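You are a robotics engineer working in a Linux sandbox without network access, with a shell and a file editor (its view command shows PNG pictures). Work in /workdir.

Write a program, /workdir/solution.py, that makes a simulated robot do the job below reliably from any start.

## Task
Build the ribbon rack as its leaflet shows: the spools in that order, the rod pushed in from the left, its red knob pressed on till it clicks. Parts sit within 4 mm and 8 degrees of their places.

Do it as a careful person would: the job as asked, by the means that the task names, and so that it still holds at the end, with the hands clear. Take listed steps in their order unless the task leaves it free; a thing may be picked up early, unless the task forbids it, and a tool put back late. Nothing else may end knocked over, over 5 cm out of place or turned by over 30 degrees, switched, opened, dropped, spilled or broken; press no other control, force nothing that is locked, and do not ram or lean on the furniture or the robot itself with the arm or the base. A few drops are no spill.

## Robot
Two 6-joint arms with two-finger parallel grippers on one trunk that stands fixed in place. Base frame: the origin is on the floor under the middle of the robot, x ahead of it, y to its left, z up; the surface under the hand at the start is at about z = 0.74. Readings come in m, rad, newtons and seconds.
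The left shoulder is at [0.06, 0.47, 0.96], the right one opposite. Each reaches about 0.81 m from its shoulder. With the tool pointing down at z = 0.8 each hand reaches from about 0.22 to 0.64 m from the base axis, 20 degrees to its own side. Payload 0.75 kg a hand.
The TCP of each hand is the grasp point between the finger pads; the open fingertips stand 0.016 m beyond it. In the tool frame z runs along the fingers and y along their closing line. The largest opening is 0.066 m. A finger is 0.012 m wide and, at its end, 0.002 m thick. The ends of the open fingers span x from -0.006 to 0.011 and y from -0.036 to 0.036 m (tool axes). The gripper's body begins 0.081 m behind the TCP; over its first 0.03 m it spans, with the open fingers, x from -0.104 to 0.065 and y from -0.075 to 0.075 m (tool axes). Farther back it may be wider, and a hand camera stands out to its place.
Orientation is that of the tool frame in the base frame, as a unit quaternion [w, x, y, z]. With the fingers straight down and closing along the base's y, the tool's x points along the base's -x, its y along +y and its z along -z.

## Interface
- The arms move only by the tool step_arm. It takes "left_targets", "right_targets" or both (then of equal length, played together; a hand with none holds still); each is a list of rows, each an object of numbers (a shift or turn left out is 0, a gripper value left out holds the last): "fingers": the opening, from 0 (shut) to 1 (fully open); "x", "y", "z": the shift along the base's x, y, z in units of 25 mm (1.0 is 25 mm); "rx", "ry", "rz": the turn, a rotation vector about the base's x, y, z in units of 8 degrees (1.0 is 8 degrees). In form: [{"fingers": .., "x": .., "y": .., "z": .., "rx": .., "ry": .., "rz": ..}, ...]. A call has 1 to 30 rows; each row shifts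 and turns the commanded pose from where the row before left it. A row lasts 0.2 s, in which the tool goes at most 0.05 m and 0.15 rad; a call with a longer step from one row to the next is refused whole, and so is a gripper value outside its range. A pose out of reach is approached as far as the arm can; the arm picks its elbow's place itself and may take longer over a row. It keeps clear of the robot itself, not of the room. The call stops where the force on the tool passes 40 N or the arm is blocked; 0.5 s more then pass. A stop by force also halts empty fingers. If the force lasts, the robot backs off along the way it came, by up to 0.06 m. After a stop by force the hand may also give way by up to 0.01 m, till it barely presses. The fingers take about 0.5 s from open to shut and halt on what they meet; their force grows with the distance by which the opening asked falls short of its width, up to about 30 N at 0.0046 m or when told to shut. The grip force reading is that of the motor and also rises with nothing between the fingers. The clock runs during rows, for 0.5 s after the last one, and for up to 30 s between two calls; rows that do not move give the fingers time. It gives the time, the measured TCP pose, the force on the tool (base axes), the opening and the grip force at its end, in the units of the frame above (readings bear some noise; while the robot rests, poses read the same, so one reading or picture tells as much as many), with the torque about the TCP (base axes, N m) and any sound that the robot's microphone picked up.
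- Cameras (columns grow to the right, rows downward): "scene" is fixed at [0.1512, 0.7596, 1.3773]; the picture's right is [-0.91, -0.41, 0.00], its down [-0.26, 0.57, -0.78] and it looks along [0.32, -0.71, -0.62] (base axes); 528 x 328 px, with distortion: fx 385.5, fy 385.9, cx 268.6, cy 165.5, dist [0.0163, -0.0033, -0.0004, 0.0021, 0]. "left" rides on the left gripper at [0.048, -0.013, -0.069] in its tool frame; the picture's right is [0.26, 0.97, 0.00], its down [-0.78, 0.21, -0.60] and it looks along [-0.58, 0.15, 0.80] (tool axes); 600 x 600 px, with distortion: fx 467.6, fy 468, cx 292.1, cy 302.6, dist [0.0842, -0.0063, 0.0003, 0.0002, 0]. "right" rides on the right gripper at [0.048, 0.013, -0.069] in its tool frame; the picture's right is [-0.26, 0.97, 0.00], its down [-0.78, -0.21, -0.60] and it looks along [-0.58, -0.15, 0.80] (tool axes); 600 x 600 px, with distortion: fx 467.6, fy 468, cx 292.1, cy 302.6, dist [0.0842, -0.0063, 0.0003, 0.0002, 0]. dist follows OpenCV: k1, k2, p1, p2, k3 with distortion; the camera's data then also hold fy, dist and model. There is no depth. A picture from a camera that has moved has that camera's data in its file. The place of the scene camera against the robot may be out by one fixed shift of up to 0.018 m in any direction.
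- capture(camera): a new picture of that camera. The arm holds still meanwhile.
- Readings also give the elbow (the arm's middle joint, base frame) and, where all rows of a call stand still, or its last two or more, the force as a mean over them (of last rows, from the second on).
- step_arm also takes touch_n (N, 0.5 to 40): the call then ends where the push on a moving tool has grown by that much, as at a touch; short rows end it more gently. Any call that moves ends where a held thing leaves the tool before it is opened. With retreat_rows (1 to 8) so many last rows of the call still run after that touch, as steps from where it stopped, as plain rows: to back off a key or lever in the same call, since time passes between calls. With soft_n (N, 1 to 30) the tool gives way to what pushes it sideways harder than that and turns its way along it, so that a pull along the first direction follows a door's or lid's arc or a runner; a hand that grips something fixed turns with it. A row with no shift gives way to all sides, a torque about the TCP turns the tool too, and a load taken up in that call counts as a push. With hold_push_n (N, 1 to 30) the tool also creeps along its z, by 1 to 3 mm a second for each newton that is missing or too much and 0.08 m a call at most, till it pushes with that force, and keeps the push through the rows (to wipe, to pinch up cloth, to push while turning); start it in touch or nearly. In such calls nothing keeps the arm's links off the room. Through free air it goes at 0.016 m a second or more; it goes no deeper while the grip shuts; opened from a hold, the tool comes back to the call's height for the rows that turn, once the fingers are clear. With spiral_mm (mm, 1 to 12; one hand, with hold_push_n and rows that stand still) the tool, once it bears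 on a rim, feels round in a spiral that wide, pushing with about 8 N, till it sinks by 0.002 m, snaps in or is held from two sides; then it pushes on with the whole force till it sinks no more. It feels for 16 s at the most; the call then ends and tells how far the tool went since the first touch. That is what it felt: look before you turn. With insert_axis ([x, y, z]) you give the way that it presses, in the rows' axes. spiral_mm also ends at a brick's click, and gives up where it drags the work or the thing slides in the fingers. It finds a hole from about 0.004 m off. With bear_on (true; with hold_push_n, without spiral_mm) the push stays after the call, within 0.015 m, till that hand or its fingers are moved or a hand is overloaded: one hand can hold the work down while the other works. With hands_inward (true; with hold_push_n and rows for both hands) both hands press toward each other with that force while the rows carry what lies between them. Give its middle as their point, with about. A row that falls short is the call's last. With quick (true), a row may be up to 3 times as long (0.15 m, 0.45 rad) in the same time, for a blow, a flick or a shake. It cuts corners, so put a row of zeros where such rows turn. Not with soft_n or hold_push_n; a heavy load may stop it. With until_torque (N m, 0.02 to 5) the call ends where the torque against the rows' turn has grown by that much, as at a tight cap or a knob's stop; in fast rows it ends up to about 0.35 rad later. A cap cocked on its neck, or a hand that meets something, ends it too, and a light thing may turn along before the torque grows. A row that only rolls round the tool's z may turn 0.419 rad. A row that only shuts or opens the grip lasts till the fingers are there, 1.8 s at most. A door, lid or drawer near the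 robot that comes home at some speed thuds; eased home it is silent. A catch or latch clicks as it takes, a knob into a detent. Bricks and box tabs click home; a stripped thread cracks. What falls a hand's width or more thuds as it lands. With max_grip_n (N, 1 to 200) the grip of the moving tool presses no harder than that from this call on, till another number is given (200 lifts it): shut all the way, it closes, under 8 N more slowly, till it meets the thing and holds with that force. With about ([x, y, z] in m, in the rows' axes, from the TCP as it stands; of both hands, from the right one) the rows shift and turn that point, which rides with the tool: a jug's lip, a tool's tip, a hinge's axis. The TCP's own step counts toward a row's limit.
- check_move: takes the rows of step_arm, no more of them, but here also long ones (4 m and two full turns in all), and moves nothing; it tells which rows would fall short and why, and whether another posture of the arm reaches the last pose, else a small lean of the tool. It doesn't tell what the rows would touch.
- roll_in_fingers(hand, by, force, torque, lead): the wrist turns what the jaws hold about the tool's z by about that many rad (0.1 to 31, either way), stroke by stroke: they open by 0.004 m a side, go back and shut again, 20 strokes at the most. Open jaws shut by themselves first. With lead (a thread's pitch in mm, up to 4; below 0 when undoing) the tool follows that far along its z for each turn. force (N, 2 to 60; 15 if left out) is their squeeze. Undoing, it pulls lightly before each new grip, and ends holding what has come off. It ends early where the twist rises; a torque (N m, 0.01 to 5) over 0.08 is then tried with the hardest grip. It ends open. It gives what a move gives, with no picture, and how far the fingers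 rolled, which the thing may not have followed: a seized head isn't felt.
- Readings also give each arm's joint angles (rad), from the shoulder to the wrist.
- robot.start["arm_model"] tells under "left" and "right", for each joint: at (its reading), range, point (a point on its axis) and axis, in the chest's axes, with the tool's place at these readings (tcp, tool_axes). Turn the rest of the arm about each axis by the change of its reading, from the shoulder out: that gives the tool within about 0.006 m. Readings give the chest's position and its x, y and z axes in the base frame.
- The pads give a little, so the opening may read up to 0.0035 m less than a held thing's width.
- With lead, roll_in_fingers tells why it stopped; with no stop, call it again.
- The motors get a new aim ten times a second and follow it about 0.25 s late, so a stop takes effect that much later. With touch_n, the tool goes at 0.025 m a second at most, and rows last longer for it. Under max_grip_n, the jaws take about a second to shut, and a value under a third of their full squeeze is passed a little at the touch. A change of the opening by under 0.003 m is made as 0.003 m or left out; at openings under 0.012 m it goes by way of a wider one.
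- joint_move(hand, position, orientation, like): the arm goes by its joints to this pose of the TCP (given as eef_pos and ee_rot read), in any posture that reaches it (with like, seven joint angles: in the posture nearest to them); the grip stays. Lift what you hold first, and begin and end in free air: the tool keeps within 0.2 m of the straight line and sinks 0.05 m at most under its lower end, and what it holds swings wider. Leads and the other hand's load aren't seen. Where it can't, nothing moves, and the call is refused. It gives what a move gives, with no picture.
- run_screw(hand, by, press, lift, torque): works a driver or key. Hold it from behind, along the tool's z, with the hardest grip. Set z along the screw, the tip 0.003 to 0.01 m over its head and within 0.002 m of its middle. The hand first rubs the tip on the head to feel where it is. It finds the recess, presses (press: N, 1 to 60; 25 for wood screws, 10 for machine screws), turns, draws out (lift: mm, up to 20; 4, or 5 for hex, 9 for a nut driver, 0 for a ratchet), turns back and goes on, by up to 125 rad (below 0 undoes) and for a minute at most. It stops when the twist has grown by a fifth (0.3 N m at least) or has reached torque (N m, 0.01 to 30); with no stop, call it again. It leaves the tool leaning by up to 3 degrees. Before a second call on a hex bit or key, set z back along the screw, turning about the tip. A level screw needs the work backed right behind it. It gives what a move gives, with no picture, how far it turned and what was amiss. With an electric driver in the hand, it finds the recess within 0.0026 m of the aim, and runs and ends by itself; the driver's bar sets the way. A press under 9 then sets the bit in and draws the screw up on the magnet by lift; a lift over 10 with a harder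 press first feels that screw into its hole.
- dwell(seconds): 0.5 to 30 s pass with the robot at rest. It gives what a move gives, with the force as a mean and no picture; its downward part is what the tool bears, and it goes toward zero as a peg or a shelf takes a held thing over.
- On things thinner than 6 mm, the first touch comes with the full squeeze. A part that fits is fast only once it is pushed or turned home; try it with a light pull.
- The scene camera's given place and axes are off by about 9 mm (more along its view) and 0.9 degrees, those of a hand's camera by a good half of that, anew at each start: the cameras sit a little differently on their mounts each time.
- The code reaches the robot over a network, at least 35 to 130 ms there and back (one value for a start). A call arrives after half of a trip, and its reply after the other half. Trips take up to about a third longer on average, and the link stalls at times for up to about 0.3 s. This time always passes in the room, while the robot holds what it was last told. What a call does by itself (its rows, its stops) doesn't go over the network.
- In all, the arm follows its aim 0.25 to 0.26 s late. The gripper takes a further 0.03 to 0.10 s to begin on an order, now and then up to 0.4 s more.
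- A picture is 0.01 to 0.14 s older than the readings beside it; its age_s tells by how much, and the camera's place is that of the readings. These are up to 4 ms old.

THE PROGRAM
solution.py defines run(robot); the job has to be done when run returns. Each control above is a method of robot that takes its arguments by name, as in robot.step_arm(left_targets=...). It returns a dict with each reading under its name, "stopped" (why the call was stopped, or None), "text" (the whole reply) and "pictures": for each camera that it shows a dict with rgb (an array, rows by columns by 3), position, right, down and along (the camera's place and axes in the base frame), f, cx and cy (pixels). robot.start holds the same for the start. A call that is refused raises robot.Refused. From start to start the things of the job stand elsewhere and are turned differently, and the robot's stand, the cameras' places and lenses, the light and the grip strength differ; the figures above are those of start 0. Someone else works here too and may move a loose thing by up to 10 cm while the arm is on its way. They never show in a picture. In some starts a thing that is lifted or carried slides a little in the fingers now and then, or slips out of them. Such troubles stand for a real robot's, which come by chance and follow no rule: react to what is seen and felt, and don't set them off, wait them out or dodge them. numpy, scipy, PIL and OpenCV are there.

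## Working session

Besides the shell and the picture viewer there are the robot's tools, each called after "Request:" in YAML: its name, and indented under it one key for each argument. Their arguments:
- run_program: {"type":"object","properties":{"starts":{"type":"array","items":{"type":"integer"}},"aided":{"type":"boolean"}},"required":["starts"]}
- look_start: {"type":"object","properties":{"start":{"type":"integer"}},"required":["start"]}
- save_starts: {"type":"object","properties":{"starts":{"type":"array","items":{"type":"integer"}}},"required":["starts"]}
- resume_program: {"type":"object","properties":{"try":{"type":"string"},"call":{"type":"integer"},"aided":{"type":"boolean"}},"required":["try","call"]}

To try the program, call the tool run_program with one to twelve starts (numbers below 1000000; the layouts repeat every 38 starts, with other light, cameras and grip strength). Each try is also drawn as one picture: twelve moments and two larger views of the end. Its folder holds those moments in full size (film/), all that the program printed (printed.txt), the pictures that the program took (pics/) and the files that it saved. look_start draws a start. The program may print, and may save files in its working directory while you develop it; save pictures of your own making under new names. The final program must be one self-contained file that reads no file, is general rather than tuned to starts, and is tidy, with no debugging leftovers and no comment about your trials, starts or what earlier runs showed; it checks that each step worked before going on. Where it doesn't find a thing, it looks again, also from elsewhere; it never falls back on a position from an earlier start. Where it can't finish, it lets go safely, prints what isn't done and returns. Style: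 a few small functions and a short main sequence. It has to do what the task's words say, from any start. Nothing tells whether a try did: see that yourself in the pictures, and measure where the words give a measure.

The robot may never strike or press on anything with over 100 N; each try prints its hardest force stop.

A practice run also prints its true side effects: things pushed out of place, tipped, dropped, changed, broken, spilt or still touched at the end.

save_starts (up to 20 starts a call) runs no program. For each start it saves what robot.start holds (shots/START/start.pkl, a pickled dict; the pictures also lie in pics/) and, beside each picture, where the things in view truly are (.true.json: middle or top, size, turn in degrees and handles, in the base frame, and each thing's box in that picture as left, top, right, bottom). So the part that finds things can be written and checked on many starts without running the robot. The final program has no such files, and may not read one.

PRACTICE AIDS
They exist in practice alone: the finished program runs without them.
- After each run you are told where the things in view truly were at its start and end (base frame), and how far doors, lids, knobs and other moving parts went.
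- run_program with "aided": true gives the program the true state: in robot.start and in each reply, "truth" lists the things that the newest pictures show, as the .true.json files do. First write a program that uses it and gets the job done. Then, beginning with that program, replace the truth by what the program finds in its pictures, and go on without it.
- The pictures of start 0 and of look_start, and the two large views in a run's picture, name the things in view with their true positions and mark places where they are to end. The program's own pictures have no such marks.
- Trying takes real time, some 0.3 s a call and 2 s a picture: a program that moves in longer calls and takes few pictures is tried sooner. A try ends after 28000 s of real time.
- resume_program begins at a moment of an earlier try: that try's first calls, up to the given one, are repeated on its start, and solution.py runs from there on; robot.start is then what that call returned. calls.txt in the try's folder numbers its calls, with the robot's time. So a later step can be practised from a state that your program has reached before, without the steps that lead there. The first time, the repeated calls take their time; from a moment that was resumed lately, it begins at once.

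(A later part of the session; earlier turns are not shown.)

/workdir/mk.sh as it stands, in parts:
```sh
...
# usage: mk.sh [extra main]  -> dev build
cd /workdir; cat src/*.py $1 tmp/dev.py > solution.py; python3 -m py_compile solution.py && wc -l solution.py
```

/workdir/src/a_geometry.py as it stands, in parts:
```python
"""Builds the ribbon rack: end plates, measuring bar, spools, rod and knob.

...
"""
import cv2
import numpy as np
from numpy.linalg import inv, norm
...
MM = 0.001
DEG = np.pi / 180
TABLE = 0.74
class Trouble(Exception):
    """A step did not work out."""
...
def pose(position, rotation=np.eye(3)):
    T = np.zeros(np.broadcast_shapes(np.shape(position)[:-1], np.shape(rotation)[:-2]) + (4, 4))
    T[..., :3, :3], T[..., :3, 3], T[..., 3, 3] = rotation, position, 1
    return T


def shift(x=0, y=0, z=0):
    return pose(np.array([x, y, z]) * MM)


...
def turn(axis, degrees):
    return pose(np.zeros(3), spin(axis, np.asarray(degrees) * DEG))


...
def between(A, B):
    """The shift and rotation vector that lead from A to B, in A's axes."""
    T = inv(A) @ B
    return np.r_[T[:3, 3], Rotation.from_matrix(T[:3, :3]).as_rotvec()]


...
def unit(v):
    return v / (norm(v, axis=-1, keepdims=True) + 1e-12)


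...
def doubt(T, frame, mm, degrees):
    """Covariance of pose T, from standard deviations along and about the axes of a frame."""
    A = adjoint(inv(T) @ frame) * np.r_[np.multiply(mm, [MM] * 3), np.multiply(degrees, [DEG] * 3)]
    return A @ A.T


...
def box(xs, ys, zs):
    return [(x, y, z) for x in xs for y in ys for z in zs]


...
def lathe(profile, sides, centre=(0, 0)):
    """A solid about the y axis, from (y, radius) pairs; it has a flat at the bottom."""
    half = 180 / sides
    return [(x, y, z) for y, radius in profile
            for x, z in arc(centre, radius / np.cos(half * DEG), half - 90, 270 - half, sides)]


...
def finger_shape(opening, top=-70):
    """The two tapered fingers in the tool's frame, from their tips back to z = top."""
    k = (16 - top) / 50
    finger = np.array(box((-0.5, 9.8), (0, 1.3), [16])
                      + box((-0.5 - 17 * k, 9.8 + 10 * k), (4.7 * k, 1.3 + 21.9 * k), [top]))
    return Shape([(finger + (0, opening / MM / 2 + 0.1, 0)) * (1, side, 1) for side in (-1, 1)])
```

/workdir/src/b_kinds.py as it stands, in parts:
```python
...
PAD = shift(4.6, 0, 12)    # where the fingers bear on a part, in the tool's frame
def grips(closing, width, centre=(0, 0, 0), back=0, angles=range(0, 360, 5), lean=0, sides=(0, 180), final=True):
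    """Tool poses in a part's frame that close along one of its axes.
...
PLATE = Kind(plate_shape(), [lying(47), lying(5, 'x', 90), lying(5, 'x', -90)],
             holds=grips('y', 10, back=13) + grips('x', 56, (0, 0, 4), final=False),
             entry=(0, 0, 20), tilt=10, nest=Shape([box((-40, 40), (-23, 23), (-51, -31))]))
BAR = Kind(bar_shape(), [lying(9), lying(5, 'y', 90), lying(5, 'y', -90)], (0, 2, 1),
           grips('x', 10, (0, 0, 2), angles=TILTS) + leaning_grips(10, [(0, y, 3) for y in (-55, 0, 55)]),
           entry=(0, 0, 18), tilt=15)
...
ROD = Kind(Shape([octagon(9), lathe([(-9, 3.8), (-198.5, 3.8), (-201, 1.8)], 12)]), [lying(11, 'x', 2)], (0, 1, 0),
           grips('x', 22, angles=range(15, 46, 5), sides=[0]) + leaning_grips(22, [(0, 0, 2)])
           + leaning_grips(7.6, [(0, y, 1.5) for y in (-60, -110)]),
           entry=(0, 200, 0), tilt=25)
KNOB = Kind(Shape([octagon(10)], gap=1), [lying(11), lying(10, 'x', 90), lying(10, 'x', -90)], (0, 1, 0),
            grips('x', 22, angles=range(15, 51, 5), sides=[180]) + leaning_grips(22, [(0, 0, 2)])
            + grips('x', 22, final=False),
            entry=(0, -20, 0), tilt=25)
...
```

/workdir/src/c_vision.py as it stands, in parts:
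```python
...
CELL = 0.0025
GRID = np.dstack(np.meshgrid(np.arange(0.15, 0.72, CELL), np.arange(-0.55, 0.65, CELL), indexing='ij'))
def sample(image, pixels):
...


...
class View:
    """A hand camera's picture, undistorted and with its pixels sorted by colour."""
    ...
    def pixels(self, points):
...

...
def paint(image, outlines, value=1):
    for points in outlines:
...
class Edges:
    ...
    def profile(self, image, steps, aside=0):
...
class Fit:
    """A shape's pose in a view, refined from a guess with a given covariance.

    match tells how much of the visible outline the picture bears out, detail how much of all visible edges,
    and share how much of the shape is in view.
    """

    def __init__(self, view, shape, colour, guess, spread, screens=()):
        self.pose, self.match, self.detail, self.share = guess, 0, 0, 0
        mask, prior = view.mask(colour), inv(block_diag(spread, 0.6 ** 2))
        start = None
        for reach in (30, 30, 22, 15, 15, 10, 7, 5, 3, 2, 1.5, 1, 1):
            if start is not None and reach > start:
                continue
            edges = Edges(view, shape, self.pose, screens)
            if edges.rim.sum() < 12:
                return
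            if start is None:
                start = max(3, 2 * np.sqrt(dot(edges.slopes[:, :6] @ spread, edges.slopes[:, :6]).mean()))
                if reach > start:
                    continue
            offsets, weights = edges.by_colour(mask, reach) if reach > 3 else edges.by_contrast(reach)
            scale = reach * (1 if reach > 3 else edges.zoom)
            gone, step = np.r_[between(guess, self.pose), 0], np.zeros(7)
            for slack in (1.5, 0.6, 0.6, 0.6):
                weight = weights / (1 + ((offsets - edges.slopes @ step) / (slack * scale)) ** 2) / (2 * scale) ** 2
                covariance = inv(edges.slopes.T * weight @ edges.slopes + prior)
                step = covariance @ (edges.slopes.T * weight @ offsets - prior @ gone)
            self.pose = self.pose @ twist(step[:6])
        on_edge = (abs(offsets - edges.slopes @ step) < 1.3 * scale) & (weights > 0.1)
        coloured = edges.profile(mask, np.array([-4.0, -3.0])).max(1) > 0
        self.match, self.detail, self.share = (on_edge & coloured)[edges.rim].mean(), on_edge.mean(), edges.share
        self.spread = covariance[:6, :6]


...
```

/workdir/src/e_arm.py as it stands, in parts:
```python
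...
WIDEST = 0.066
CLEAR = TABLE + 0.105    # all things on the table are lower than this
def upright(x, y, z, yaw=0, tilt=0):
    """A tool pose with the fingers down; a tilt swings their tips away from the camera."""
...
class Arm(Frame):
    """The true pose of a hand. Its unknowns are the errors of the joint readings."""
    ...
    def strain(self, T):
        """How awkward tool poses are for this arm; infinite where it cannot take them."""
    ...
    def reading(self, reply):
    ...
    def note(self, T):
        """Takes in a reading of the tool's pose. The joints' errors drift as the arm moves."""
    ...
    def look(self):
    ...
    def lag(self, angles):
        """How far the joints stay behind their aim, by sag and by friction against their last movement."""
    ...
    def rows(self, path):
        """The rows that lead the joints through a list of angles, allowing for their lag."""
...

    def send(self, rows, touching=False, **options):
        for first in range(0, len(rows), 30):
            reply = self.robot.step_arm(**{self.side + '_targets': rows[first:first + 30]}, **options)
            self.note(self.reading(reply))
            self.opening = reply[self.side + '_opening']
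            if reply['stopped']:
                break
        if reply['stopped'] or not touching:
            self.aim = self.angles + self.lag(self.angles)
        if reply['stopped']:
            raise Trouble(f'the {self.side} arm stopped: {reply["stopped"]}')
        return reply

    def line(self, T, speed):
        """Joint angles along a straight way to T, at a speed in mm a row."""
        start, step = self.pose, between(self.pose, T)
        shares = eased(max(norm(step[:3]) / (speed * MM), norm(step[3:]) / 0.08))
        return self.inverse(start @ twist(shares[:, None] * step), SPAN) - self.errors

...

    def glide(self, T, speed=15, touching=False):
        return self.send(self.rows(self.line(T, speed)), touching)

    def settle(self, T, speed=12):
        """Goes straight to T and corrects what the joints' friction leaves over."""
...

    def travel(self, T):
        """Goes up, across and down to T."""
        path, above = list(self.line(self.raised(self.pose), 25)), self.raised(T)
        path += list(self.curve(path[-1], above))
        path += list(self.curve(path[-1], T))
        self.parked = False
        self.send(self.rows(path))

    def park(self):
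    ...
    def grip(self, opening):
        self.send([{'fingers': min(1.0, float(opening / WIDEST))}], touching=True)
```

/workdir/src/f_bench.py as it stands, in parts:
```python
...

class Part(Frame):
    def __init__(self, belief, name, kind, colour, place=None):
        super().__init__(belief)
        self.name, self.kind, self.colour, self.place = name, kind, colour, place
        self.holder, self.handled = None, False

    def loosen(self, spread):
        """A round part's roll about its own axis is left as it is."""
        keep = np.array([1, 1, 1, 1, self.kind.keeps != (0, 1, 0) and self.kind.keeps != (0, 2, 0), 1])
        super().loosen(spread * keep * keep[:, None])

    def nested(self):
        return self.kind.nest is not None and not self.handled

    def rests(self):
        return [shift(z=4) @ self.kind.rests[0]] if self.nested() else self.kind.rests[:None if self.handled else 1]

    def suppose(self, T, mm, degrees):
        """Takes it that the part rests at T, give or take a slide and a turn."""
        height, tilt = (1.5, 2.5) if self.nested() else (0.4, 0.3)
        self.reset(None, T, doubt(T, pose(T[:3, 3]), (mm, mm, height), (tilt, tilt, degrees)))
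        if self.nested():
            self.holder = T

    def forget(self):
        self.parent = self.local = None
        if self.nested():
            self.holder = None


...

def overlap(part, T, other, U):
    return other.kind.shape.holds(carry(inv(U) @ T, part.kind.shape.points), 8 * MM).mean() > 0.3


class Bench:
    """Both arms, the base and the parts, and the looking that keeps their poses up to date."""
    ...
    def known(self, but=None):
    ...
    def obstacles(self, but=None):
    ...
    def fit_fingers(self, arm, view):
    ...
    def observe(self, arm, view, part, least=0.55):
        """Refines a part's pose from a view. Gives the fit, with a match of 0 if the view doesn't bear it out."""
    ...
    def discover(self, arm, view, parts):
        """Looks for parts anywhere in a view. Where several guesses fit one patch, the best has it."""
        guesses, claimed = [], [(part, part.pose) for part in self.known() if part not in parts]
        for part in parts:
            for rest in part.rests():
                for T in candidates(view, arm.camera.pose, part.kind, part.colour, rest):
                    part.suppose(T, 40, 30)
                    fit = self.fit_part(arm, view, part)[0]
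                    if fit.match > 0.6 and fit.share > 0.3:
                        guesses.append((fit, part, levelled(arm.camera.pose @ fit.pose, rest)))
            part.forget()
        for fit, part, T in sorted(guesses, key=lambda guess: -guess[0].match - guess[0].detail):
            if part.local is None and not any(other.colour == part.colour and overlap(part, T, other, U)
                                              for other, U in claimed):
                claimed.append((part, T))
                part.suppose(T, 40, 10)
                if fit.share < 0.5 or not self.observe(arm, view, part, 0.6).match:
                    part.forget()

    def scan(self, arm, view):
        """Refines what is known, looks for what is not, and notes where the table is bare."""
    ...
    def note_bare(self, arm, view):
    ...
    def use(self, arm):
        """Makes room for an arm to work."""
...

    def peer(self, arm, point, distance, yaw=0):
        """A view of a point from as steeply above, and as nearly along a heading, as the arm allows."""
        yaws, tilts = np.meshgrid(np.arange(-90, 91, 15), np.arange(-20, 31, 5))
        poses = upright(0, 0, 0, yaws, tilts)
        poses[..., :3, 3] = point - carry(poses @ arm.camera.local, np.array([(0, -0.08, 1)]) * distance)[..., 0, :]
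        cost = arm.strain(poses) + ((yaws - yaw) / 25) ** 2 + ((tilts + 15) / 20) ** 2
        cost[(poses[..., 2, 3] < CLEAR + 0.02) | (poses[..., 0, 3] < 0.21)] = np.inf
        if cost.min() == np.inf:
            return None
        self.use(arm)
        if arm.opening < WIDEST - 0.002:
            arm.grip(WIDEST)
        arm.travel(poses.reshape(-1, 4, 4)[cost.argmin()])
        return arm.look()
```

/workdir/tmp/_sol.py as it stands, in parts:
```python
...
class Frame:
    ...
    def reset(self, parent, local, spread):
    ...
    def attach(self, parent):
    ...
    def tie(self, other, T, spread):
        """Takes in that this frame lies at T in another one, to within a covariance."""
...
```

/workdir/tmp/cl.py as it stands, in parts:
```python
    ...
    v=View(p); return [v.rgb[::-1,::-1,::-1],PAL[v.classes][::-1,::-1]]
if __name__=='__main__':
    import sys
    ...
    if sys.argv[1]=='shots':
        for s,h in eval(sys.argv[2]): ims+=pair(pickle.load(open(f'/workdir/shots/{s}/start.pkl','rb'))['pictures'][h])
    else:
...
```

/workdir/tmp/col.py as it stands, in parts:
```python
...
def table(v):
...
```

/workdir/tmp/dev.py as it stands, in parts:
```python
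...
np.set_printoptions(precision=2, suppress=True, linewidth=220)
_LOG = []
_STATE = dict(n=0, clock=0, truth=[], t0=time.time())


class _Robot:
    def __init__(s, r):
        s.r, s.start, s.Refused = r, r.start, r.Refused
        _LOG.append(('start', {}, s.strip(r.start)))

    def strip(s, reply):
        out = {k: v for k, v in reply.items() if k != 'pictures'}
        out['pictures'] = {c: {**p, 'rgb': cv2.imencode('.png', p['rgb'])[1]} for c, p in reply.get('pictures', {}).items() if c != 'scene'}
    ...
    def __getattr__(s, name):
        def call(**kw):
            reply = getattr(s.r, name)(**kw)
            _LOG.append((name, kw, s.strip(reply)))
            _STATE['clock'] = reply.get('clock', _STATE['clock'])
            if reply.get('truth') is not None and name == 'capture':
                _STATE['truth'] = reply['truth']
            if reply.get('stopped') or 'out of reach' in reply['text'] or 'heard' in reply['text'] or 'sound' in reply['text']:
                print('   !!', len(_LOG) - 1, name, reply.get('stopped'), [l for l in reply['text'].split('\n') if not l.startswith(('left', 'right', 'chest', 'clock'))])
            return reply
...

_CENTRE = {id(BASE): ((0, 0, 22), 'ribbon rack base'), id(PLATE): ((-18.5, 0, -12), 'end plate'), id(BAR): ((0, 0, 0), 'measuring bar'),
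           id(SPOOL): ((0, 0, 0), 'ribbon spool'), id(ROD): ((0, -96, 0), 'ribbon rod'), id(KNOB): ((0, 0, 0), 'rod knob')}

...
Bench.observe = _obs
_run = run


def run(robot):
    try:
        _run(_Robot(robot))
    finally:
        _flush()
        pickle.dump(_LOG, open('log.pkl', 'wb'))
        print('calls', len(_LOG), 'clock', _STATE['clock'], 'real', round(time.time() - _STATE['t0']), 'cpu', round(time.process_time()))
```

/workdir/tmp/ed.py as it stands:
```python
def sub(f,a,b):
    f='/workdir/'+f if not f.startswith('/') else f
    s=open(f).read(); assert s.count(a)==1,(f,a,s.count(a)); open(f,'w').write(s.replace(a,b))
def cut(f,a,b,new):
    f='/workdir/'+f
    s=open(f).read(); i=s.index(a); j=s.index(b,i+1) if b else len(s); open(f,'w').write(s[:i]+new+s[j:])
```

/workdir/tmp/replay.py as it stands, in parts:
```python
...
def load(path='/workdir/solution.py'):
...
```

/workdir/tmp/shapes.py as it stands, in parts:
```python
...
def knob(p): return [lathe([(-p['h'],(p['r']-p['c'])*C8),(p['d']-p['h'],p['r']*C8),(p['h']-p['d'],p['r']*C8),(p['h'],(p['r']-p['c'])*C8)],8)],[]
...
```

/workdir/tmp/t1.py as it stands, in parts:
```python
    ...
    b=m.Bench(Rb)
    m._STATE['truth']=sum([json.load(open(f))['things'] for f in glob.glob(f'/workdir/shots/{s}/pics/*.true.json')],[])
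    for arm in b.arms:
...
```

View /workdir/tmp/a.png

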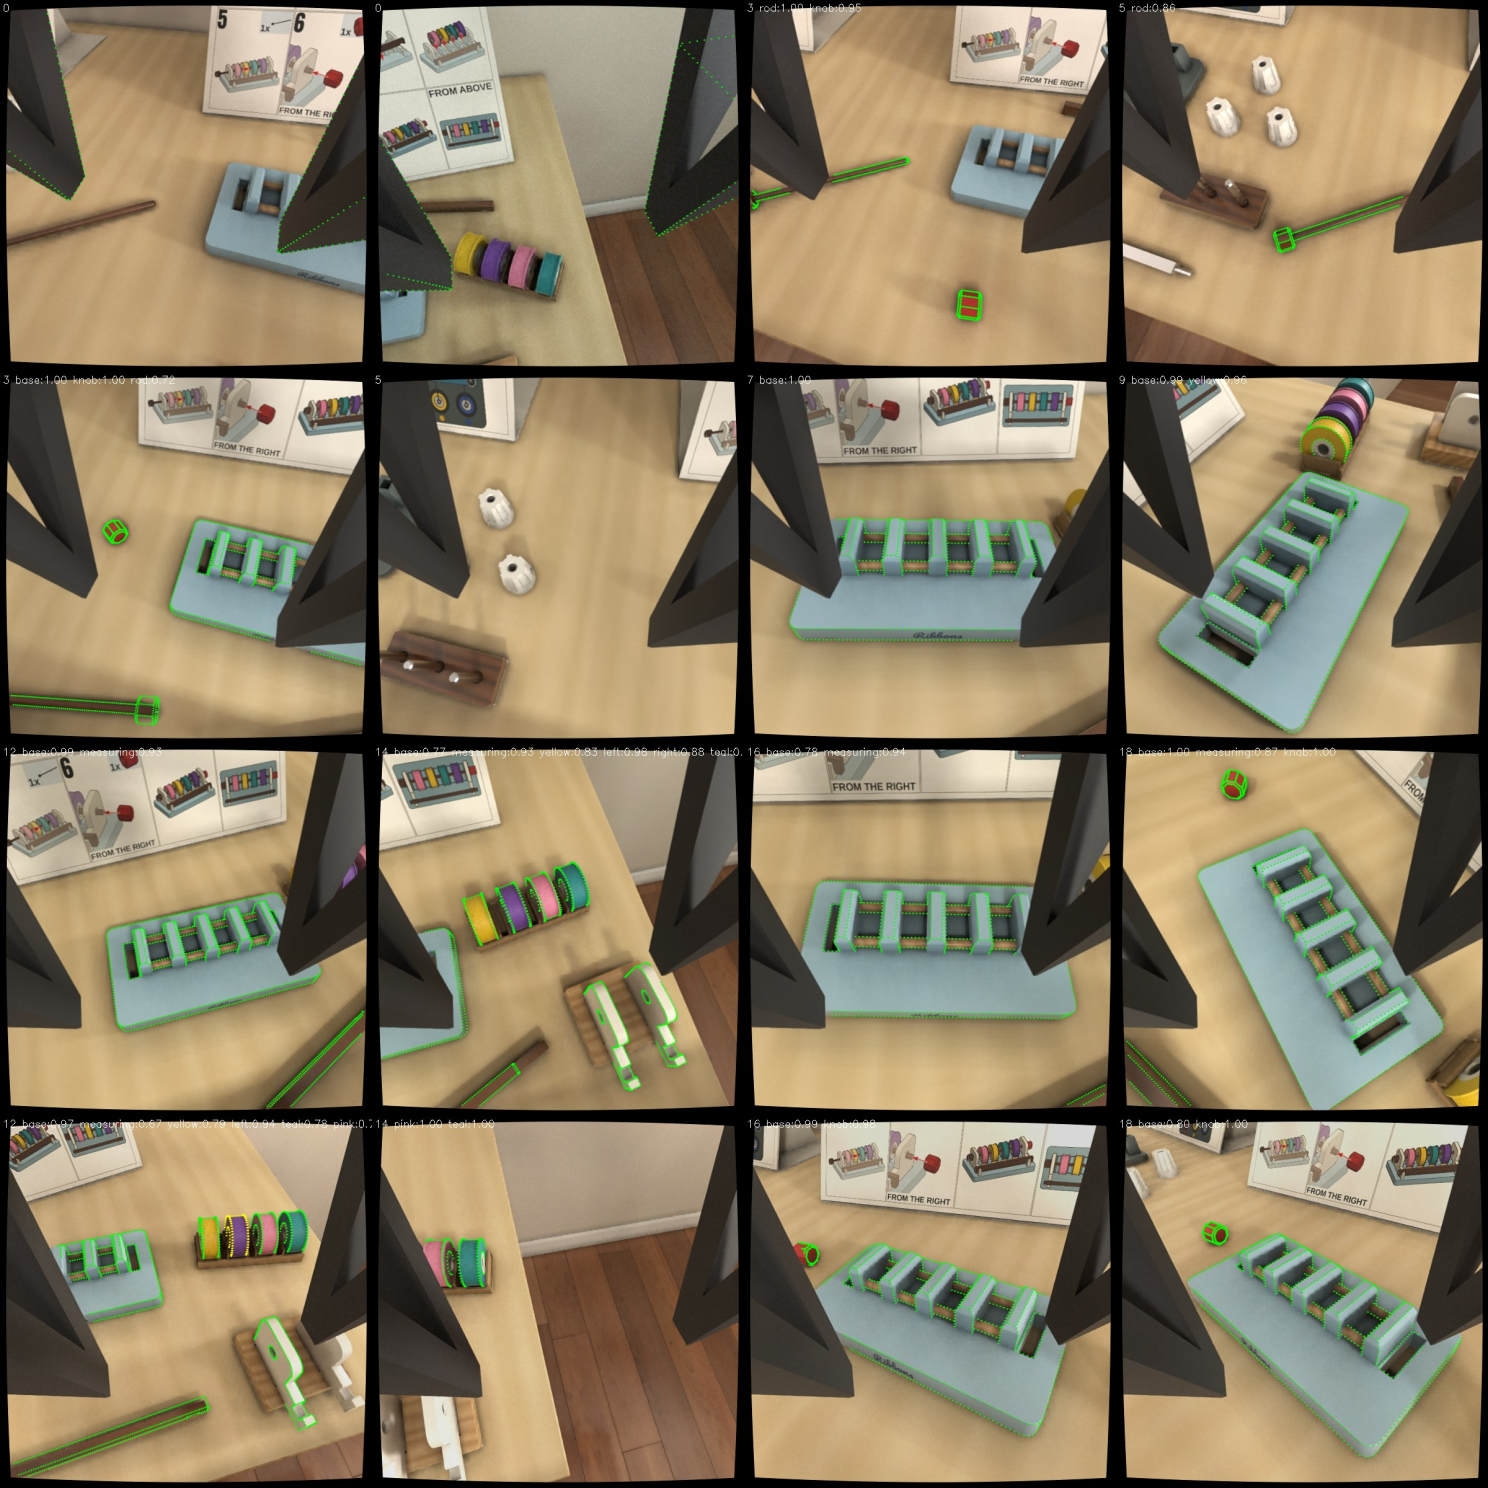

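```bash
cd /workdir/tmp; python3 - <<'E'
from ed import *
sub('src/c_vision.py',"""    match tells how much of the visible outline the picture bears out, detail how much of all visible edges,
    and share how much of the shape is in view.
""","""    match tells how much of the visible outline the picture bears out, detail how much of all visible edges,
    apart how much of the outline stands against another colour, and share how much of the shape is in view.
""")
sub('src/c_vision.py',"self.pose, self.match, self.detail, self.share = guess, 0, 0, 0","self.pose, self.match, self.detail, self.apart, self.share = guess, 0, 0, 0, 0")
sub('src/c_vision.py',"""        self.spread = covariance[:6, :6]
""","""        self.apart = (edges.profile(mask, np.array([4.0]))[edges.rim] <= 0).mean()
        self.spread = covariance[:6, :6]
""")
sub('src/f_bench.py',"if fit.match > 0.6 and fit.share > 0.3:","if fit.match > 0.6 and fit.apart > 0.6 and fit.share > 0.3:")
sub('src/f_bench.py',"""    def nested(self):""","""    def middle(self):
        corners = self.kind.shape.corners
        return carry(self.pose, (corners.min(0) + corners.max(0))[None] / 2)[0]

    def nested(self):""")
cut('src/f_bench.py','    def peer(',None,'''    def peer(self, arm, point, distance, heading=0, tilt=-15, either_way=False):
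        """A view of a point, from as near to a given heading and tool tilt as the arm allows."""
        yaws, tilts = np.meshgrid(np.arange(-135, 136, 15), np.arange(-20, 31, 5))
        poses = upright(0, 0, 0, yaws, tilts)
        poses[..., :3, 3] = point - carry(poses @ arm.camera.local, np.array([(0, -0.08, 1)]) * distance)[..., 0, :]
        poses[..., 2, 3] = np.maximum(poses[..., 2, 3], CLEAR + 0.02)
        astray = (yaws - heading + 90) % 180 - 90 if either_way else yaws - heading
        cost = arm.strain(poses) + (astray / 25) ** 2 + ((tilts - tilt) / 20) ** 2
        cost[poses[..., 0, 3] < 0.21] = np.inf
        if cost.min() == np.inf:
            raise Trouble(f'the {arm.side} hand cannot look at {point.round(2)}')
        self.use(arm)
        arm.travel(poses.reshape(-1, 4, 4)[cost.argmin()], WIDEST)
        return arm.look()

    def nearer(self, point):
        """The arm to look at a point with; near the middle, the one that is out already."""
        return max(self.arms, key=lambda arm: point[1] * arm.sign - 0.12 * arm.parked)

    def search(self, wanted, points, distance=0.38):
        """Looks at one point after another till the wanted parts are found."""
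        for x, y, heading in points:
            if all(part.local is not None for part in wanted):
                return
            point = np.array([x, y, TABLE])
            arm = self.nearer(point)
            with suppress(Trouble):
                self.scan(arm, self.peer(arm, point, distance, heading, either_way=True))

    def surroundings(self):
        y = 0.05 if self.base.local is None else self.base.pose[1, 3]
        return [(x, y + side * aside, heading) for x, aside, heading in SWEEP for side in (-1, 1)]

    def locate(self, part):
        """Finds a part afresh, in a view that is centred on it."""
        long = part.kind in (BAR, ROD)
        distance = 0.19 + np.ptp(part.kind.shape.corners, axis=0).max() / 2
        for attempt in range(4):
            self.search([part], self.surroundings())
            if part.local is None:
                break
            point, arm = part.middle(), self.nearer(part.middle())
            heading = heading_of(part.pose[:, 1]) if long else -20 * arm.sign
            view = self.peer(arm, point, distance, heading + (0, 0, 40, -40)[attempt], either_way=True)
            part.forget()
            self.scan(arm, view)
            if part.local is None:
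                self.search([part], [(*point[:2], 0), (*point[:2], 90)])
            elif norm(part.middle() - point) < 0.025 and (part.kind is not KNOB or self.orient_knob(arm, part)):
                return
        raise Trouble(f'the {part.name} was not found')

    def orient_knob(self, arm, knob):
        """Looks at an end of the knob to tell which one has the hole."""
        view = self.peer(arm, knob.middle(), 0.2, heading_of(knob.pose[:, 1]), tilt=10, either_way=True)
        knob.forget()
        self.discover(arm, view, [knob])
        if knob.local is None:
            return False
        T = inv(arm.camera.pose) @ knob.pose
        facing = unit(inv(T)[:3, 3])[1]
        middle, rim = (sample(view.log[..., 0], view.pixels(carry(T, np.array(ring) * MM))).mean()
                       for ring in (lathe([(10 * np.sign(facing), radius)], 12) for radius in (1.5, 7.8)))
        if (middle < rim - 0.2) != (facing > 0):
            knob.suppose(knob.pose @ turn('z', 180), 3, 5)
        return abs(facing) > 0.35

    def survey(self):
        """Calibrates both arms on their own fingers and on the base, and looks round."""
        for arm in self.arms:
            view = View(self.robot.start['pictures'][arm.side])
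            self.fit_fingers(arm, view)
            self.scan(arm, view)
        self.search([self.base], [(0.45, y, 0) for y in (0.05, -0.1, 0.2, -0.25)])
        self.locate(self.base)
        for arm in sorted(self.arms, key=lambda arm: arm.parked):
            middle = self.base.middle()
            for offset, distance, heading in [((0, 0), 0.26, -70), ((-0.03, 0.22), 0.36, 0), ((-0.16, 0.08), 0.38, -75)]:
                with suppress(Trouble):
                    point = middle + (offset[0], offset[1] * arm.sign, 0)
                    self.scan(arm, self.peer(arm, point, distance, heading * arm.sign))
''')
sub('src/f_bench.py','''def overlap(''','''def heading_of(direction):
    return np.arctan2(direction[1], direction[0]) / DEG


def overlap(''')
sub('src/f_bench.py','''class Part(Frame):''','''# Where to look for a missing part: distance ahead, distance to either side of the base, and heading.
SWEEP = [(0.28, 0.05, 90), (0.42, 0.22, 0), (0.27, 0.25, 90), (0.57, 0.12, 0), (0.42, 0.04, 0), (0.42, 0.36, 0),
         (0.56, 0.28, 45)]


class Part(Frame):''')
sub('src/a_geometry.py','import cv2\n','from contextlib import suppress\n\nimport cv2\n')
cut('src/e_arm.py','    def send(','    def line','''    def send(self, rows, touching=False, opening=None):
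        """Plays rows. In touch the joints trail their aim by more than the lag, so the aim is kept."""
        if opening is not None:
            rows[0]['fingers'] = min(1.0, float(opening / WIDEST))
        for first in range(0, len(rows), 30):
            reply = self.robot.step_arm(**{self.side + '_targets': rows[first:first + 30]})
            self.note(self.reading(reply))
            self.opening = reply[self.side + '_opening']
            if reply['stopped'] or not touching and first + 30 >= len(rows):
                self.aim = self.angles + self.lag(self.angles)
            if reply['stopped']:
                raise Trouble(f'the {self.side} arm stopped: {reply["stopped"]}')
        return reply

''')
sub('src/e_arm.py','''    def glide(self, T, speed=15, touching=False):
        return self.send(self.rows(self.line(T, speed)), touching)
''','''    def glide(self, T, speed=15, touching=False, opening=None):
        return self.send(self.rows(self.line(T, speed)), touching, opening)
''')
sub('src/e_arm.py',"def travel(self, T):","def travel(self, T, opening=None):")
sub('src/e_arm.py',"        self.send(self.rows(path))\n","        self.send(self.rows(path), opening=opening)\n")
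sub('src/e_arm.py',"self.send([{'fingers': min(1.0, float(opening / WIDEST))}], touching=True)","self.send([{}], True, opening)")
sub('src/b_kinds.py',"grips('x', 56, (0, 0, 4), final=False)","grips('x', 56, (0, 0, 4), back=4, final=False)")
# dev: log to a file
sub('tmp/dev.py',"_LOG = []\n","""_LOG = []
_say = print
_TXT = []


def print(*a):
    _TXT.append(' '.join(map(str, a)))
    if os.environ.get('ECHO') or not _TXT[-1].startswith('   '):
        _say(*a)

""")
sub('tmp/dev.py',"        pickle.dump(_LOG","        open('log.txt', 'w').write('\\n'.join(_TXT) + '\\n')\n        pickle.dump(_LOG")
sub('tmp/dev.py',"print('   !!',","print('!!',")
sub('tmp/dev.py',"_run = run\n","""

def _trace(name, show=lambda *a, **k: ''):
    f = globals()[name]

    def g(*a, **k):
        print('   == %s #%d t=%.0f %s' % (name, len(_LOG) - 1, _STATE['clock'], show(*a, **k)))
        return f(*a, **k)
    globals()[name] = g


def _tilt(T):
    return 'tcp %s yaw %.0f tilt %.0f lean %.0f' % ((T[:3, 3] * 1e3).round(0), heading_of(-T[:3, 0]), -np.arcsin(T[2, 0]) / DEG, np.arcsin(T[2, 1]) / DEG)


_trace('grasp', lambda b, arm, part, i, *a: f'{arm.side} {part.name} w {part.kind.widths[i]} ' + _tilt(part.pose @ part.kind.grips[i]))
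_trace('put', lambda b, arm, part, leg: f'{arm.side} {part.name} ' + _tilt(leg.target() @ part.kind.grips[leg.take]))
_settle = Arm.settle


def _set(self, T, *a, **k):
    n = len(_LOG)
    _settle(self, T, *a, **k)
    print('   settle %d calls, left over' % (len(_LOG) - n), (between(self.pose, T) * ([1e3] * 3 + [57.3] * 3)).round(1))


Arm.settle = _set
_run = run
""")
E
cd ..; cat > src/g_plan.py <<'E'


# ---------------------------------------------------------------- choosing arm, grip and where to set down

PLAY = 8 * MM            # how much wider than a part the fingers open round it
FINGERS = np.r_[finger_shape(0).corners, finger_shape(0).points[::9]]
BODY = MM * np.array(box(np.linspace(-104, 65, 5), np.linspace(-75, 75, 5), [-81]) + box((-104, 65), (-75, 75), [-111])
                     + box((30, 72), (-35, 0, 35), [-55]))


def cells(points):
    index = np.clip(np.rint((points[..., :2] - GRID[0, 0]) / CELL).astype(int), 0, np.array(GRID.shape[:2]) - 1)
    return index[..., 0], index[..., 1]


def widened(image, mm):
    return cv2.dilate(np.float32(image), cv2.getStructuringElement(cv2.MORPH_ELLIPSE, (2 * round(mm * MM / CELL) + 1,) * 2))


class Relief:
    """The heights of all that a hand must keep off while it handles a part."""

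    def __init__(self, bench, part):
        self.known = self.heights(bench.obstacles(part))
        explained = widened(np.maximum(self.known, self.heights([(part.kind.shape, part.pose)])) > TABLE + MM, 35)
        strange = widened(-widened(bench.bare + explained > 0, 3), 6) == 0
        self.known[GRID[..., 0] < 0.181] = 0.85    # the robot's own platform
        self.wary = np.maximum(widened(self.known, 5), strange * (TABLE + 0.085))
        self.free = widened((self.known > TABLE + MM) | (widened(bench.bare, 3) == 0), 15) == 0

    @staticmethod
    def heights(things):
        heights = np.full(GRID.shape[:2], TABLE, np.float32)
        for corners in sorted((carry(T, solid) for shape, T in things for solid in shape.solids), key=lambda c: c[:, 2].max()):
            paint(heights, [(corners[:, :2] - GRID[0, 0])[:, ::-1] / CELL], corners[:, 2].max())
        return heights

    def effort(self, arm, kind, places, allowed=True):
        """The cost of each of a kind's grips on a part at each of some places; infinite if it cannot be taken."""
        cost = np.full((len(places), len(kind.grips)), np.inf)
        usable = np.flatnonzero(allowed & ((places[0] @ kind.grips)[:, 2, 2] < -np.cos(52 * DEG)))
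        T = places[:, None] @ kind.grips[usable]
        tilt, lean = np.arcsin(-T[..., 2, 0]) / DEG, np.arcsin(T[..., 2, 1]) / DEG
        value = arm.strain(T) + ((tilt - kind.tilt) / 25) ** 2 + (lean / 15) ** 2
        able = np.nonzero(np.isfinite(value))
        apart = (kind.widths[usable][able[1], None, None] + PLAY) / 2 * np.sign(FINGERS) * (0, 1, 0)
        points = np.concatenate([carry(T[able], FINGERS + apart), carry(T[able], BODY)], 1)
        touches, nears = ((points[..., 2] < heights[cells(points)]).any(1) for heights in (self.known, self.wary))
        value[able] += np.where(touches, np.inf, 2.0 * nears)
        cost[:, usable] = value
        return cost

    def spots(self, kind):
        """Poses between the arms in which a part can be set down."""
        x, y, yaw = np.mgrid[250:480:30, -160:260:30, 0:360:15].reshape(3, -1)
        poses = pose(np.c_[x, y, 0 * x] * MM) @ turn('z', yaw) @ kind.rests[0]
        return poses[self.free[cells(carry(poses, kind.shape.points[::8]))].all(1)]


class Leg:
    """One arm's carrying of a part: to a spot on the table, or into the rack if there is no spot."""

    def __init__(self, cost, bench, part, arm, take, leave, spot=None):
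        self.cost, self.base, self.part, self.arm, self.take, self.spot = cost, bench.base, part, arm, take, spot
        self.twin = part.kind.grips[leave] @ inv(part.kind.grips[take])

    def target(self):
        """The part's pose at the end, in whichever of its like-looking turns suits the grip."""
        return (self.base.pose @ self.part.place if self.spot is None else self.spot) @ self.twin


def plan(bench, part):
    """The next leg of the easiest way to get a part into the rack."""
    kind, relief, goal = part.kind, Relief(bench, part), bench.base.pose @ part.place
    take, fit, legs = {}, {}, []
    for arm in bench.arms:
        take[arm] = relief.effort(arm, kind, part.pose[None])[0]
        fit[arm] = relief.effort(arm, kind, goal[None], kind.final & (kind is not KNOB or arm is bench.right))[0]
        fit[arm] += arm.strain(goal @ pose(kind.entry) @ kind.grips) / 2
        costs = take[arm][:, None] + kind.unlike + fit[arm]
        legs.append(Leg(costs.min(), bench, part, arm, *np.unravel_index(costs.argmin(), costs.shape)))
    spots = relief.spots(kind) if min(leg.cost for leg in legs) > 4 else []
    if len(spots):
        onward = np.inf
        for arm in bench.arms:
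            finish = (kind.unlike + fit[arm]).min(1)
            onward = np.minimum(onward, (relief.effort(arm, kind, spots, np.isfinite(finish)) + finish).min(1))
        for arm in bench.arms:
            fetch = take[arm][:, None] + kind.unlike
            costs = fetch.min(0) + relief.effort(arm, kind, spots, np.isfinite(fetch.min(0))) + onward[:, None] + 3
            spot, leave = np.unravel_index(costs.argmin(), costs.shape)
            legs.append(Leg(costs.min(), bench, part, arm, fetch[:, leave].argmin(), leave, spots[spot]))
    leg = min(legs, key=lambda leg: leg.cost)
    if leg.cost == np.inf:
        raise Trouble(f'no hand can get at the {part.name}')
    return leg
E
cat > src/h_act.py <<'E'


# ---------------------------------------------------------------- handling

def sight(bench, arm, part, mm=3, degrees=3):
    """Takes a picture to check and refine where a resting part is."""
    view = arm.look()
    part.loosen(doubt(part.pose, pose(part.pose[:3, 3]), (mm, mm, 0), (0, 0, degrees)))
    if part.parent is None:
        bench.note_bare(arm, view)
    bench.observe(arm, view, bench.base)
    if not bench.observe(arm, view, part).match:
        raise Trouble(f'the {part.name} is not where it was expected')


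def grasp(bench, arm, part, index):
    """Closes a hand on a part, guided by two pictures on the way."""
    grip, width = part.kind.grips[index], part.kind.widths[index]
    bench.use(arm)
    arm.travel(part.pose @ grip @ shift(z=-75), WIDEST)
    sight(bench, arm, part, 5, 5)
    arm.glide(part.pose @ grip @ shift(z=-28), opening=width + PLAY)
    sight(bench, arm, part, 1, 1)
    arm.settle(part.pose @ grip @ shift(z=-22))
    arm.settle(part.pose @ grip, speed=6)
    part.attach(arm)
    arm.load = part
    arm.grip(0)
    print('   gripped', arm.opening)
    if not -0.004 < arm.opening - width < 0.002:
        raise Trouble(f'the {part.name} was not gripped')
    part.loosen(doubt(part.local, PAD, (0.5, 2, 0.7), (2, 1, 2)))
    part.tie(arm, inv(grip), doubt(part.local, PAD, (20, 0.3, 20), (1.5, 20, 1)))
    part.handled = True


def sight_load(bench, arm, part):
    """Takes a picture to check how a part sits in the hand, and where the rack is."""
    view = arm.look()
    part.loosen(doubt(part.local, PAD, (1.5, 0.1, 1.5), (0.3, 3, 0.3)))
    for other in bench.known(part):
        if other is bench.base or other.parent is bench.base:
            bench.observe(arm, view, other)
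    return bench.observe(arm, view, part).match


def holding(arm, T):
    """The tool's pose that brings its load to T."""
    return T @ inv(arm.load.local)


def release(bench, arm, parent, local, mm=1.5, degrees=2):
    """Lets go of the load, which should then lie at a pose in a parent frame, and backs off."""
    part, arm.load = arm.load, None
    arm.glide(arm.pose)
    arm.grip(arm.opening + PLAY)
    if parent is None:
        part.suppose(local, mm, degrees)
    else:
        part.reset(parent, local, doubt(local, local, mm, degrees))
    arm.glide(arm.pose @ shift(z=-20), speed=6)
    arm.glide(arm.pose @ shift(z=-55), opening=WIDEST)


def put(bench, arm, part, leg):
    """Lowers the load into its place in the rack, or onto the table."""
    rise = 6 if leg.spot is not None else part.kind.entry[2] / MM
    arm.travel(holding(arm, shift(z=rise + 45) @ leg.target()))
    sight_load(bench, arm, part)
    arm.settle(holding(arm, shift(z=rise) @ leg.target()))
    sight_load(bench, arm, part)
    arm.settle(holding(arm, shift(z=rise) @ leg.target()))
    arm.glide(holding(arm, shift(z=-2) @ leg.target()), speed=4, touching=True)
    print('   down', (between(leg.target(), part.pose) * ([1e3] * 3 + [57.3] * 3)).round(1))
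    if leg.spot is None:
        release(bench, arm, bench.base, part.place)
    else:
        release(bench, arm, None, leg.spot, 3, 3)
    sight(bench, arm, part, 1, 1)


def carry_out(bench, leg):
    arm, part = leg.arm, leg.part
    grasp(bench, arm, part, leg.take)
    arm.glide(shift(z=30) @ arm.pose, speed=8)
    put(bench, arm, part, leg)
E
cat > tmp/main_a.py <<'E'


def run(robot):
    bench = Bench(robot)
    bench.survey()
    print('missing', [p.name for p in bench.parts if p.local is None])
    for part in bench.parts[:7]:
        bench.locate(part)
        for _ in range(3):
            leg = plan(bench, part)
            print('   leg', part.name, leg.arm.side, round(leg.cost, 1), leg.spot is not None)
            carry_out(bench, leg)
            if leg.spot is None:
                print(part.name, (between(part.place, part.local) * ([1e3] * 3 + [57.3] * 3)).round(1))
                break
E
./mk.sh tmp/main_a.py
cat > tmp/t2.py <<'E'
# planner test on the true layouts
from lib import *
import pickle,json,glob,time,sys
def truth(s):
    T={}
    for f in glob.glob(f'/workdir/shots/{s}/pics/*.true.json'):
        for t in json.load(open(f))['things']: T[t['name'],tuple(t['centre'])]=t
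    return list(T.values())
def setup(s):
    class Rb: start=pickle.load(open(f'/workdir/shots/{s}/start.pkl','rb'))
    b=Bench(Rb); T=truth(s); b.bare[:]=True
    def g(n): return [t for t in T if t['name']==n]
    def put(part,t,yaw,c):
        R=turn('z',yaw)@part.rests()[0]; R[:2,3]=(np.array(t['centre'])-R[:3,:3]@np.array(c)*MM)[:2]; part.suppose(R,1,1)
    put(b.base,g('ribbon rack base')[0],0,(0,0,0))
    for p,t in zip(b.parts[:2],g('end plate')): put(p,t,t['yaw']+90,(-18.5,0,0))
    for p,t in zip(b.parts[2:3],g('measuring bar')): put(p,t,t['yaw']+90,(0,0,0))
    for p,t in zip(b.parts[3:7],g('ribbon spool')): put(p,t,t['yaw']+180,(0,0,0))
    for p,t in zip(b.parts[7:8],g('ribbon rod')): put(p,t,t['yaw']-90,(0,-96,0))
    for p,t in zip(b.parts[8:9],g('rod knob')): put(p,t,t['yaw']-180,(0,0,0))
    return b
if __name__=='__main__':
  for s in eval(sys.argv[1]):
    b=setup(s); out=[]; t0=time.time()
    for p in b.parts:
        if p.local is None: out.append('?'); continue
        o=p.name.split()[0][:4]+':'
        for k in range(3):
            try: leg=plan(b,p)
            except Trouble: o+='FAIL'; break
            T=p.pose@p.kind.grips[leg.take]; U=leg.target()@p.kind.grips[leg.take]
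            o+='%s%.0f(%d,%d)'%(leg.arm.side[0].upper(),leg.cost,round(-np.arcsin(T[2,0])/DEG),round(-np.arcsin(U[2,0])/DEG)); p.handled=True
            if leg.spot is None: break
            p.suppose(leg.spot,1,1)
        p.reset(b.base,p.place,np.eye(6)*1e-6); out.append(o)
    print(s,' '.join(out),'%.0fs'%(time.time()-t0))
E
cd tmp; python3 t2.py "range(38)"
```

```text
1299 solution.py
0 left:R3(10,10)L0(10,10) righ:R5(10,10)L2(30,30) meas:L0(15,15) pink:R3(10,10)L0(10,10) yell:R3(10,10)L0(10,10) teal:R5(10,10)L2(10,-5) purp:R5(10,10)L2(10,25) rod:L2(23,25) knob:L5(25,25)R2(35,35) 11s
1 left:R4(10,10)L1(25,25) righ:R0(5,5) meas:R0(15,15) pink:R5(10,35) yell:R0(10,25) teal:R2(10,-5) purp:R1(10,-5) rod:L5(33,35) knob:L5(20,20)R2(25,25) 6s
2 left:R3(10,10)L0(10,10) righ:R1(25,25) meas:L1(0,0) pink:R3(10,10)L0(10,10) yell:R3(15,10)L0(10,10) teal:R4(10,10)L1(10,0) purp:R4(10,40) rod:L3(23,25) knob:L6(25,25)R2(25,25) 6s
3 left:R3(10,10)L0(15,15) righ:R0(10,10) meas:L0(20,20) pink:R5(10,10)L2(10,-15) yell:R2(10,40) teal:R3(10,30) purp:R2(10,20) rod:L2(23,25) knob:L5(25,25)R2(25,25) 5s
4 left:R3(10,10)L0(10,10) righ:R0(10,10) meas:R0(15,15) pink:R3(10,10)L0(10,10) yell:R1(10,30) teal:R2(10,15) purp:R1(10,-5) rod:L2(23,25) knob:L5(25,25)R2(25,25) 4s
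5 left:R3(10,10)L0(10,10) righ:R0(10,10) meas:L0(15,15) pink:R3(10,10)L0(10,10) yell:R3(10,45) teal:R3(10,35) purp:R2(10,20) rod:L7(12,12)L2(23,25) knob:R2(25,25) 2s
6 left:R2(30,30) righ:R0(5,5) meas:R0(15,15) pink:R4(10,-15) yell:R0(10,15) teal:R1(10,0) purp:R1(10,5) rod:L6(8,8)L2(23,25) knob:R2(25,25) 1s
7 left:R4(10,10)L1(25,25) righ:R0(10,10) meas:R3(30,30) pink:R5(10,35) yell:R0(10,25) teal:R2(10,-5) purp:R1(10,-5) rod:L4(13,15) knob:R2(20,20) 5s
8 left:R2(20,20) righ:R0(5,5) meas:R0(15,15) pink:R2(25,10) yell:R0(10,10) teal:R0(10,10) purp:R0(10,5) rod:L9(-2,-2)L2(23,25) knob:L5(20,20)R2(25,25) 2s
9 left:L2(25,25) righ:L2(35,35) meas:L0(5,5) pink:R3(15,15)L0(10,10) yell:R5(30,30)L0(10,10) teal:R4(10,10)L1(10,0) purp:R5(25,10)L1(10,-5) rod:L2(23,25) knob:R5(40,40) 9s
10 left:R3(10,10)L0(15,15) righ:R0(10,10) meas:R0(20,20) pink:R5(10,10)L2(10,-15) yell:R2(10,40) teal:R3(10,30) purp:R2(10,20) rod:L6(8,8)L2(23,25) knob:R4(40,40) 4s
11 left:R3(10,10)L0(10,10) righ:R1(25,25) meas:L0(10,10) pink:R3(10,10)L0(10,10) yell:R3(20,10)L0(10,10) teal:R4(10,10)L1(10,0) purp:R4(15,40) rod:L3(23,25) knob:L5(25,25)R2(25,25) 7s
12 left:R3(10,10)L0(10,10) righ:R3(35,35) meas:L0(15,15) pink:R3(10,10)L0(10,10) yell:R3(10,10)L0(10,10) teal:R5(10,10)L2(10,-5) purp:R5(10,10)L2(10,25) rod:L3(28,30) knob:L5(25,25)R2(35,35) 9s
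13 left:R3(5,5)L0(15,15) righ:R0(5,5) meas:R1(5,5) pink:R4(10,-15) yell:R0(10,15) teal:R1(10,0) purp:R1(10,5) rod:R6(12,12)L2(23,25) knob:R2(25,25) 1s
14 left:R3(10,10)L0(10,10) righ:R0(10,10) meas:L0(15,15) pink:R3(10,10)L0(10,10) yell:R1(10,30) teal:R2(10,15) purp:R1(10,-5) rod:L5(33,35) knob:R2(25,25) 3s
15 left:R3(10,10)L0(10,10) righ:R3(10,10)L0(10,10) meas:L0(15,15) pink:R3(10,10)L0(10,10) yell:L1(25,10) teal:R4(10,10)L1(10,5) purp:L2(40,5) rod:L3(23,25) knob:L5(25,25)R2(30,30) 5s
16 left:R3(10,10)L0(10,10) righ:R0(5,5) meas:R0(20,20) pink:R3(20,30) yell:R0(10,15) teal:R1(10,0) purp:R0(10,5) rod:L7(8,8)L2(23,25) knob:L5(25,25)R2(25,25) 1s
17 left:R3(10,10)L0(15,15) ? meas:R0(20,20) pink:R5(10,10)L2(10,-15) yell:R2(10,40) teal:R3(10,30) purp:R2(10,20) rod:L3(28,30) knob:L3(25,25)R0(25,25) 5s
18 left:R3(10,10)L0(10,10) righ:R0(10,10) meas:L0(15,15) pink:R3(10,10)L0(10,10) yell:R1(10,30) teal:R2(10,15) purp:R1(10,-5) rod:L2(23,25) knob:L5(25,25)R2(25,25) 5s
19 left:R3(10,10)L0(10,10) righ:R0(5,5) meas:R0(20,20) pink:R3(10,30) yell:R0(10,15) teal:R1(10,0) purp:R0(10,5) rod:L9(2,2)L2(23,25) knob:L5(25,25)R2(25,25) 2s
20 left:R4(10,10)L1(25,25) righ:R0(10,10) meas:R0(15,15) pink:R5(10,35) yell:R0(10,25) teal:R2(10,-5) purp:R1(10,-5) rod:L5(33,35) knob:L5(25,25)R2(25,25) 6s
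21 left:R3(10,10)L0(10,10) righ:R0(10,10) meas:L0(15,15) pink:R3(10,10)L0(10,10) yell:R3(10,45) teal:R3(10,35) purp:R2(10,20) rod:L3(28,30) knob:R5(45,45) 4s
22 left:R3(35,35) righ:R0(5,5) meas:R0(15,15) pink:R4(10,-15) yell:R2(45,15) teal:R1(10,0) purp:R1(15,5) rod:L3(28,30) knob:L5(25,25)R2(25,25) 1s
23 left:R3(10,10)L0(10,10) righ:R0(10,10) meas:R0(15,15) pink:R3(10,10)L0(10,10) yell:R1(10,30) teal:R2(10,15) purp:R1(10,-5) rod:L2(23,25) knob:R2(20,20) 3s
24 left:R3(10,10)L0(15,15) righ:R0(10,10) meas:R0(20,20) pink:R5(10,10)L2(10,-15) yell:R2(10,40) teal:R3(10,30) purp:R2(10,20) rod:L2(23,25) knob:L5(25,25)R2(25,25) 6s
25 left:L0(10,10) righ:L0(10,10) meas:L4(10,10)L0(15,15) pink:R3(10,10)L0(10,10) yell:L1(25,10) teal:R4(10,10)L1(10,5) purp:R4(10,10)L1(10,5) rod:L3(23,25) knob:R2(35,35) 3s
26 left:L3(35,35) righ:R3(35,35) meas:L0(15,15) pink:R4(25,25)L0(10,10) yell:R4(25,10)L0(10,10) teal:R5(15,10)L2(10,-5) purp:R6(25,10)L2(10,25) rod:L3(28,30) knob:L5(25,25)R2(35,35) 11s
27 left:L2(25,25) righ:R3(10,10)L0(10,10) meas:L0(15,15) pink:R3(10,10)L0(10,10) yell:L0(25,10) teal:R4(10,10)L1(10,5) purp:L2(35,5) rod:L7(8,8)L2(23,25) knob:L6(20,20)R2(30,30) 4s
28 left:R3(10,10)L0(10,10) righ:R0(15,15) meas:L4(10,10)L0(15,15) pink:R3(10,10)L0(10,10) yell:R3(10,10)L0(10,10) teal:R3(10,10)L0(10,5) purp:R3(10,30) rod:L8(12,12)L2(18,20) knob:L5(20,20)R2(25,25) 4s
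29 left:R3(10,10)L0(10,10) righ:R0(10,10) meas:L0(15,15) pink:R3(10,10)L0(10,10) yell:R3(10,45) teal:R3(10,35) purp:R2(10,20) rod:L6(12,12)L2(23,25) knob:L5(25,25)R2(25,25) 5s
30 left:R3(10,10)L0(10,10) righ:R0(10,10) meas:L0(15,15) pink:R3(10,10)L0(10,10) yell:R3(10,45) teal:R3(10,35) purp:R2(10,20) rod:L7(12,12)L2(23,25) knob:L5(25,25)R2(25,25) 3s
31 left:R3(10,10)L0(15,15) righ:R2(35,35) meas:L0(20,20) pink:R5(10,10)L2(10,-15) yell:R4(10,10)L1(10,30) teal:R7(10,10)L4(10,40) purp:R4(10,45) rod:L3(28,30) knob:L6(25,25)R3(35,35) 16s
32 left:L2(30,30) righ:R0(10,10) meas:L4(10,10)R0(15,15) pink:R3(10,10)L0(10,10) yell:R2(10,35) teal:R2(10,20) purp:R1(10,-5) rod:L3(28,30) knob:L5(20,20)R2(20,20) 2s
33 left:R3(10,10)L0(10,10) righ:R0(10,10) meas:L2(15,15) pink:R3(10,10)L0(10,10) yell:R2(10,35) teal:R2(10,20) purp:R1(10,-5) rod:L3(23,25) knob:L5(20,20)R2(25,25) 2s
34 left:L0(10,10) righ:R1(20,20) meas:L0(15,15) pink:R7(40,10)L0(10,10) yell:L4(40,10) teal:R5(35,10)L1(10,0) purp:FAIL rod:L3(23,25) knob:L5(25,25)R2(25,25) 4s
35 left:R3(10,10)L0(10,10) righ:R0(10,10) meas:L0(15,15) pink:R3(10,10)L0(10,10) yell:R3(10,45) teal:R3(10,35) purp:R2(10,20) rod:L3(23,25) knob:L5(25,25)R2(25,25) 4s
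36 left:R3(10,10)L0(10,10) righ:R0(10,10) meas:L0(15,15) pink:R3(10,10)L0(10,10) yell:R3(10,45) teal:R3(10,35) purp:R2(10,20) rod:L7(12,12)L2(23,25) knob:R3(35,35) 3s
37 left:R3(10,10)L0(15,15) righ:R2(30,30) meas:L1(20,20) pink:R5(10,10)L2(10,-15) yell:R4(25,10)L1(10,30) teal:R7(10,10)L4(10,40) purp:R4(15,45) rod:L2(23,25) knob:R3(35,35) 13s
```

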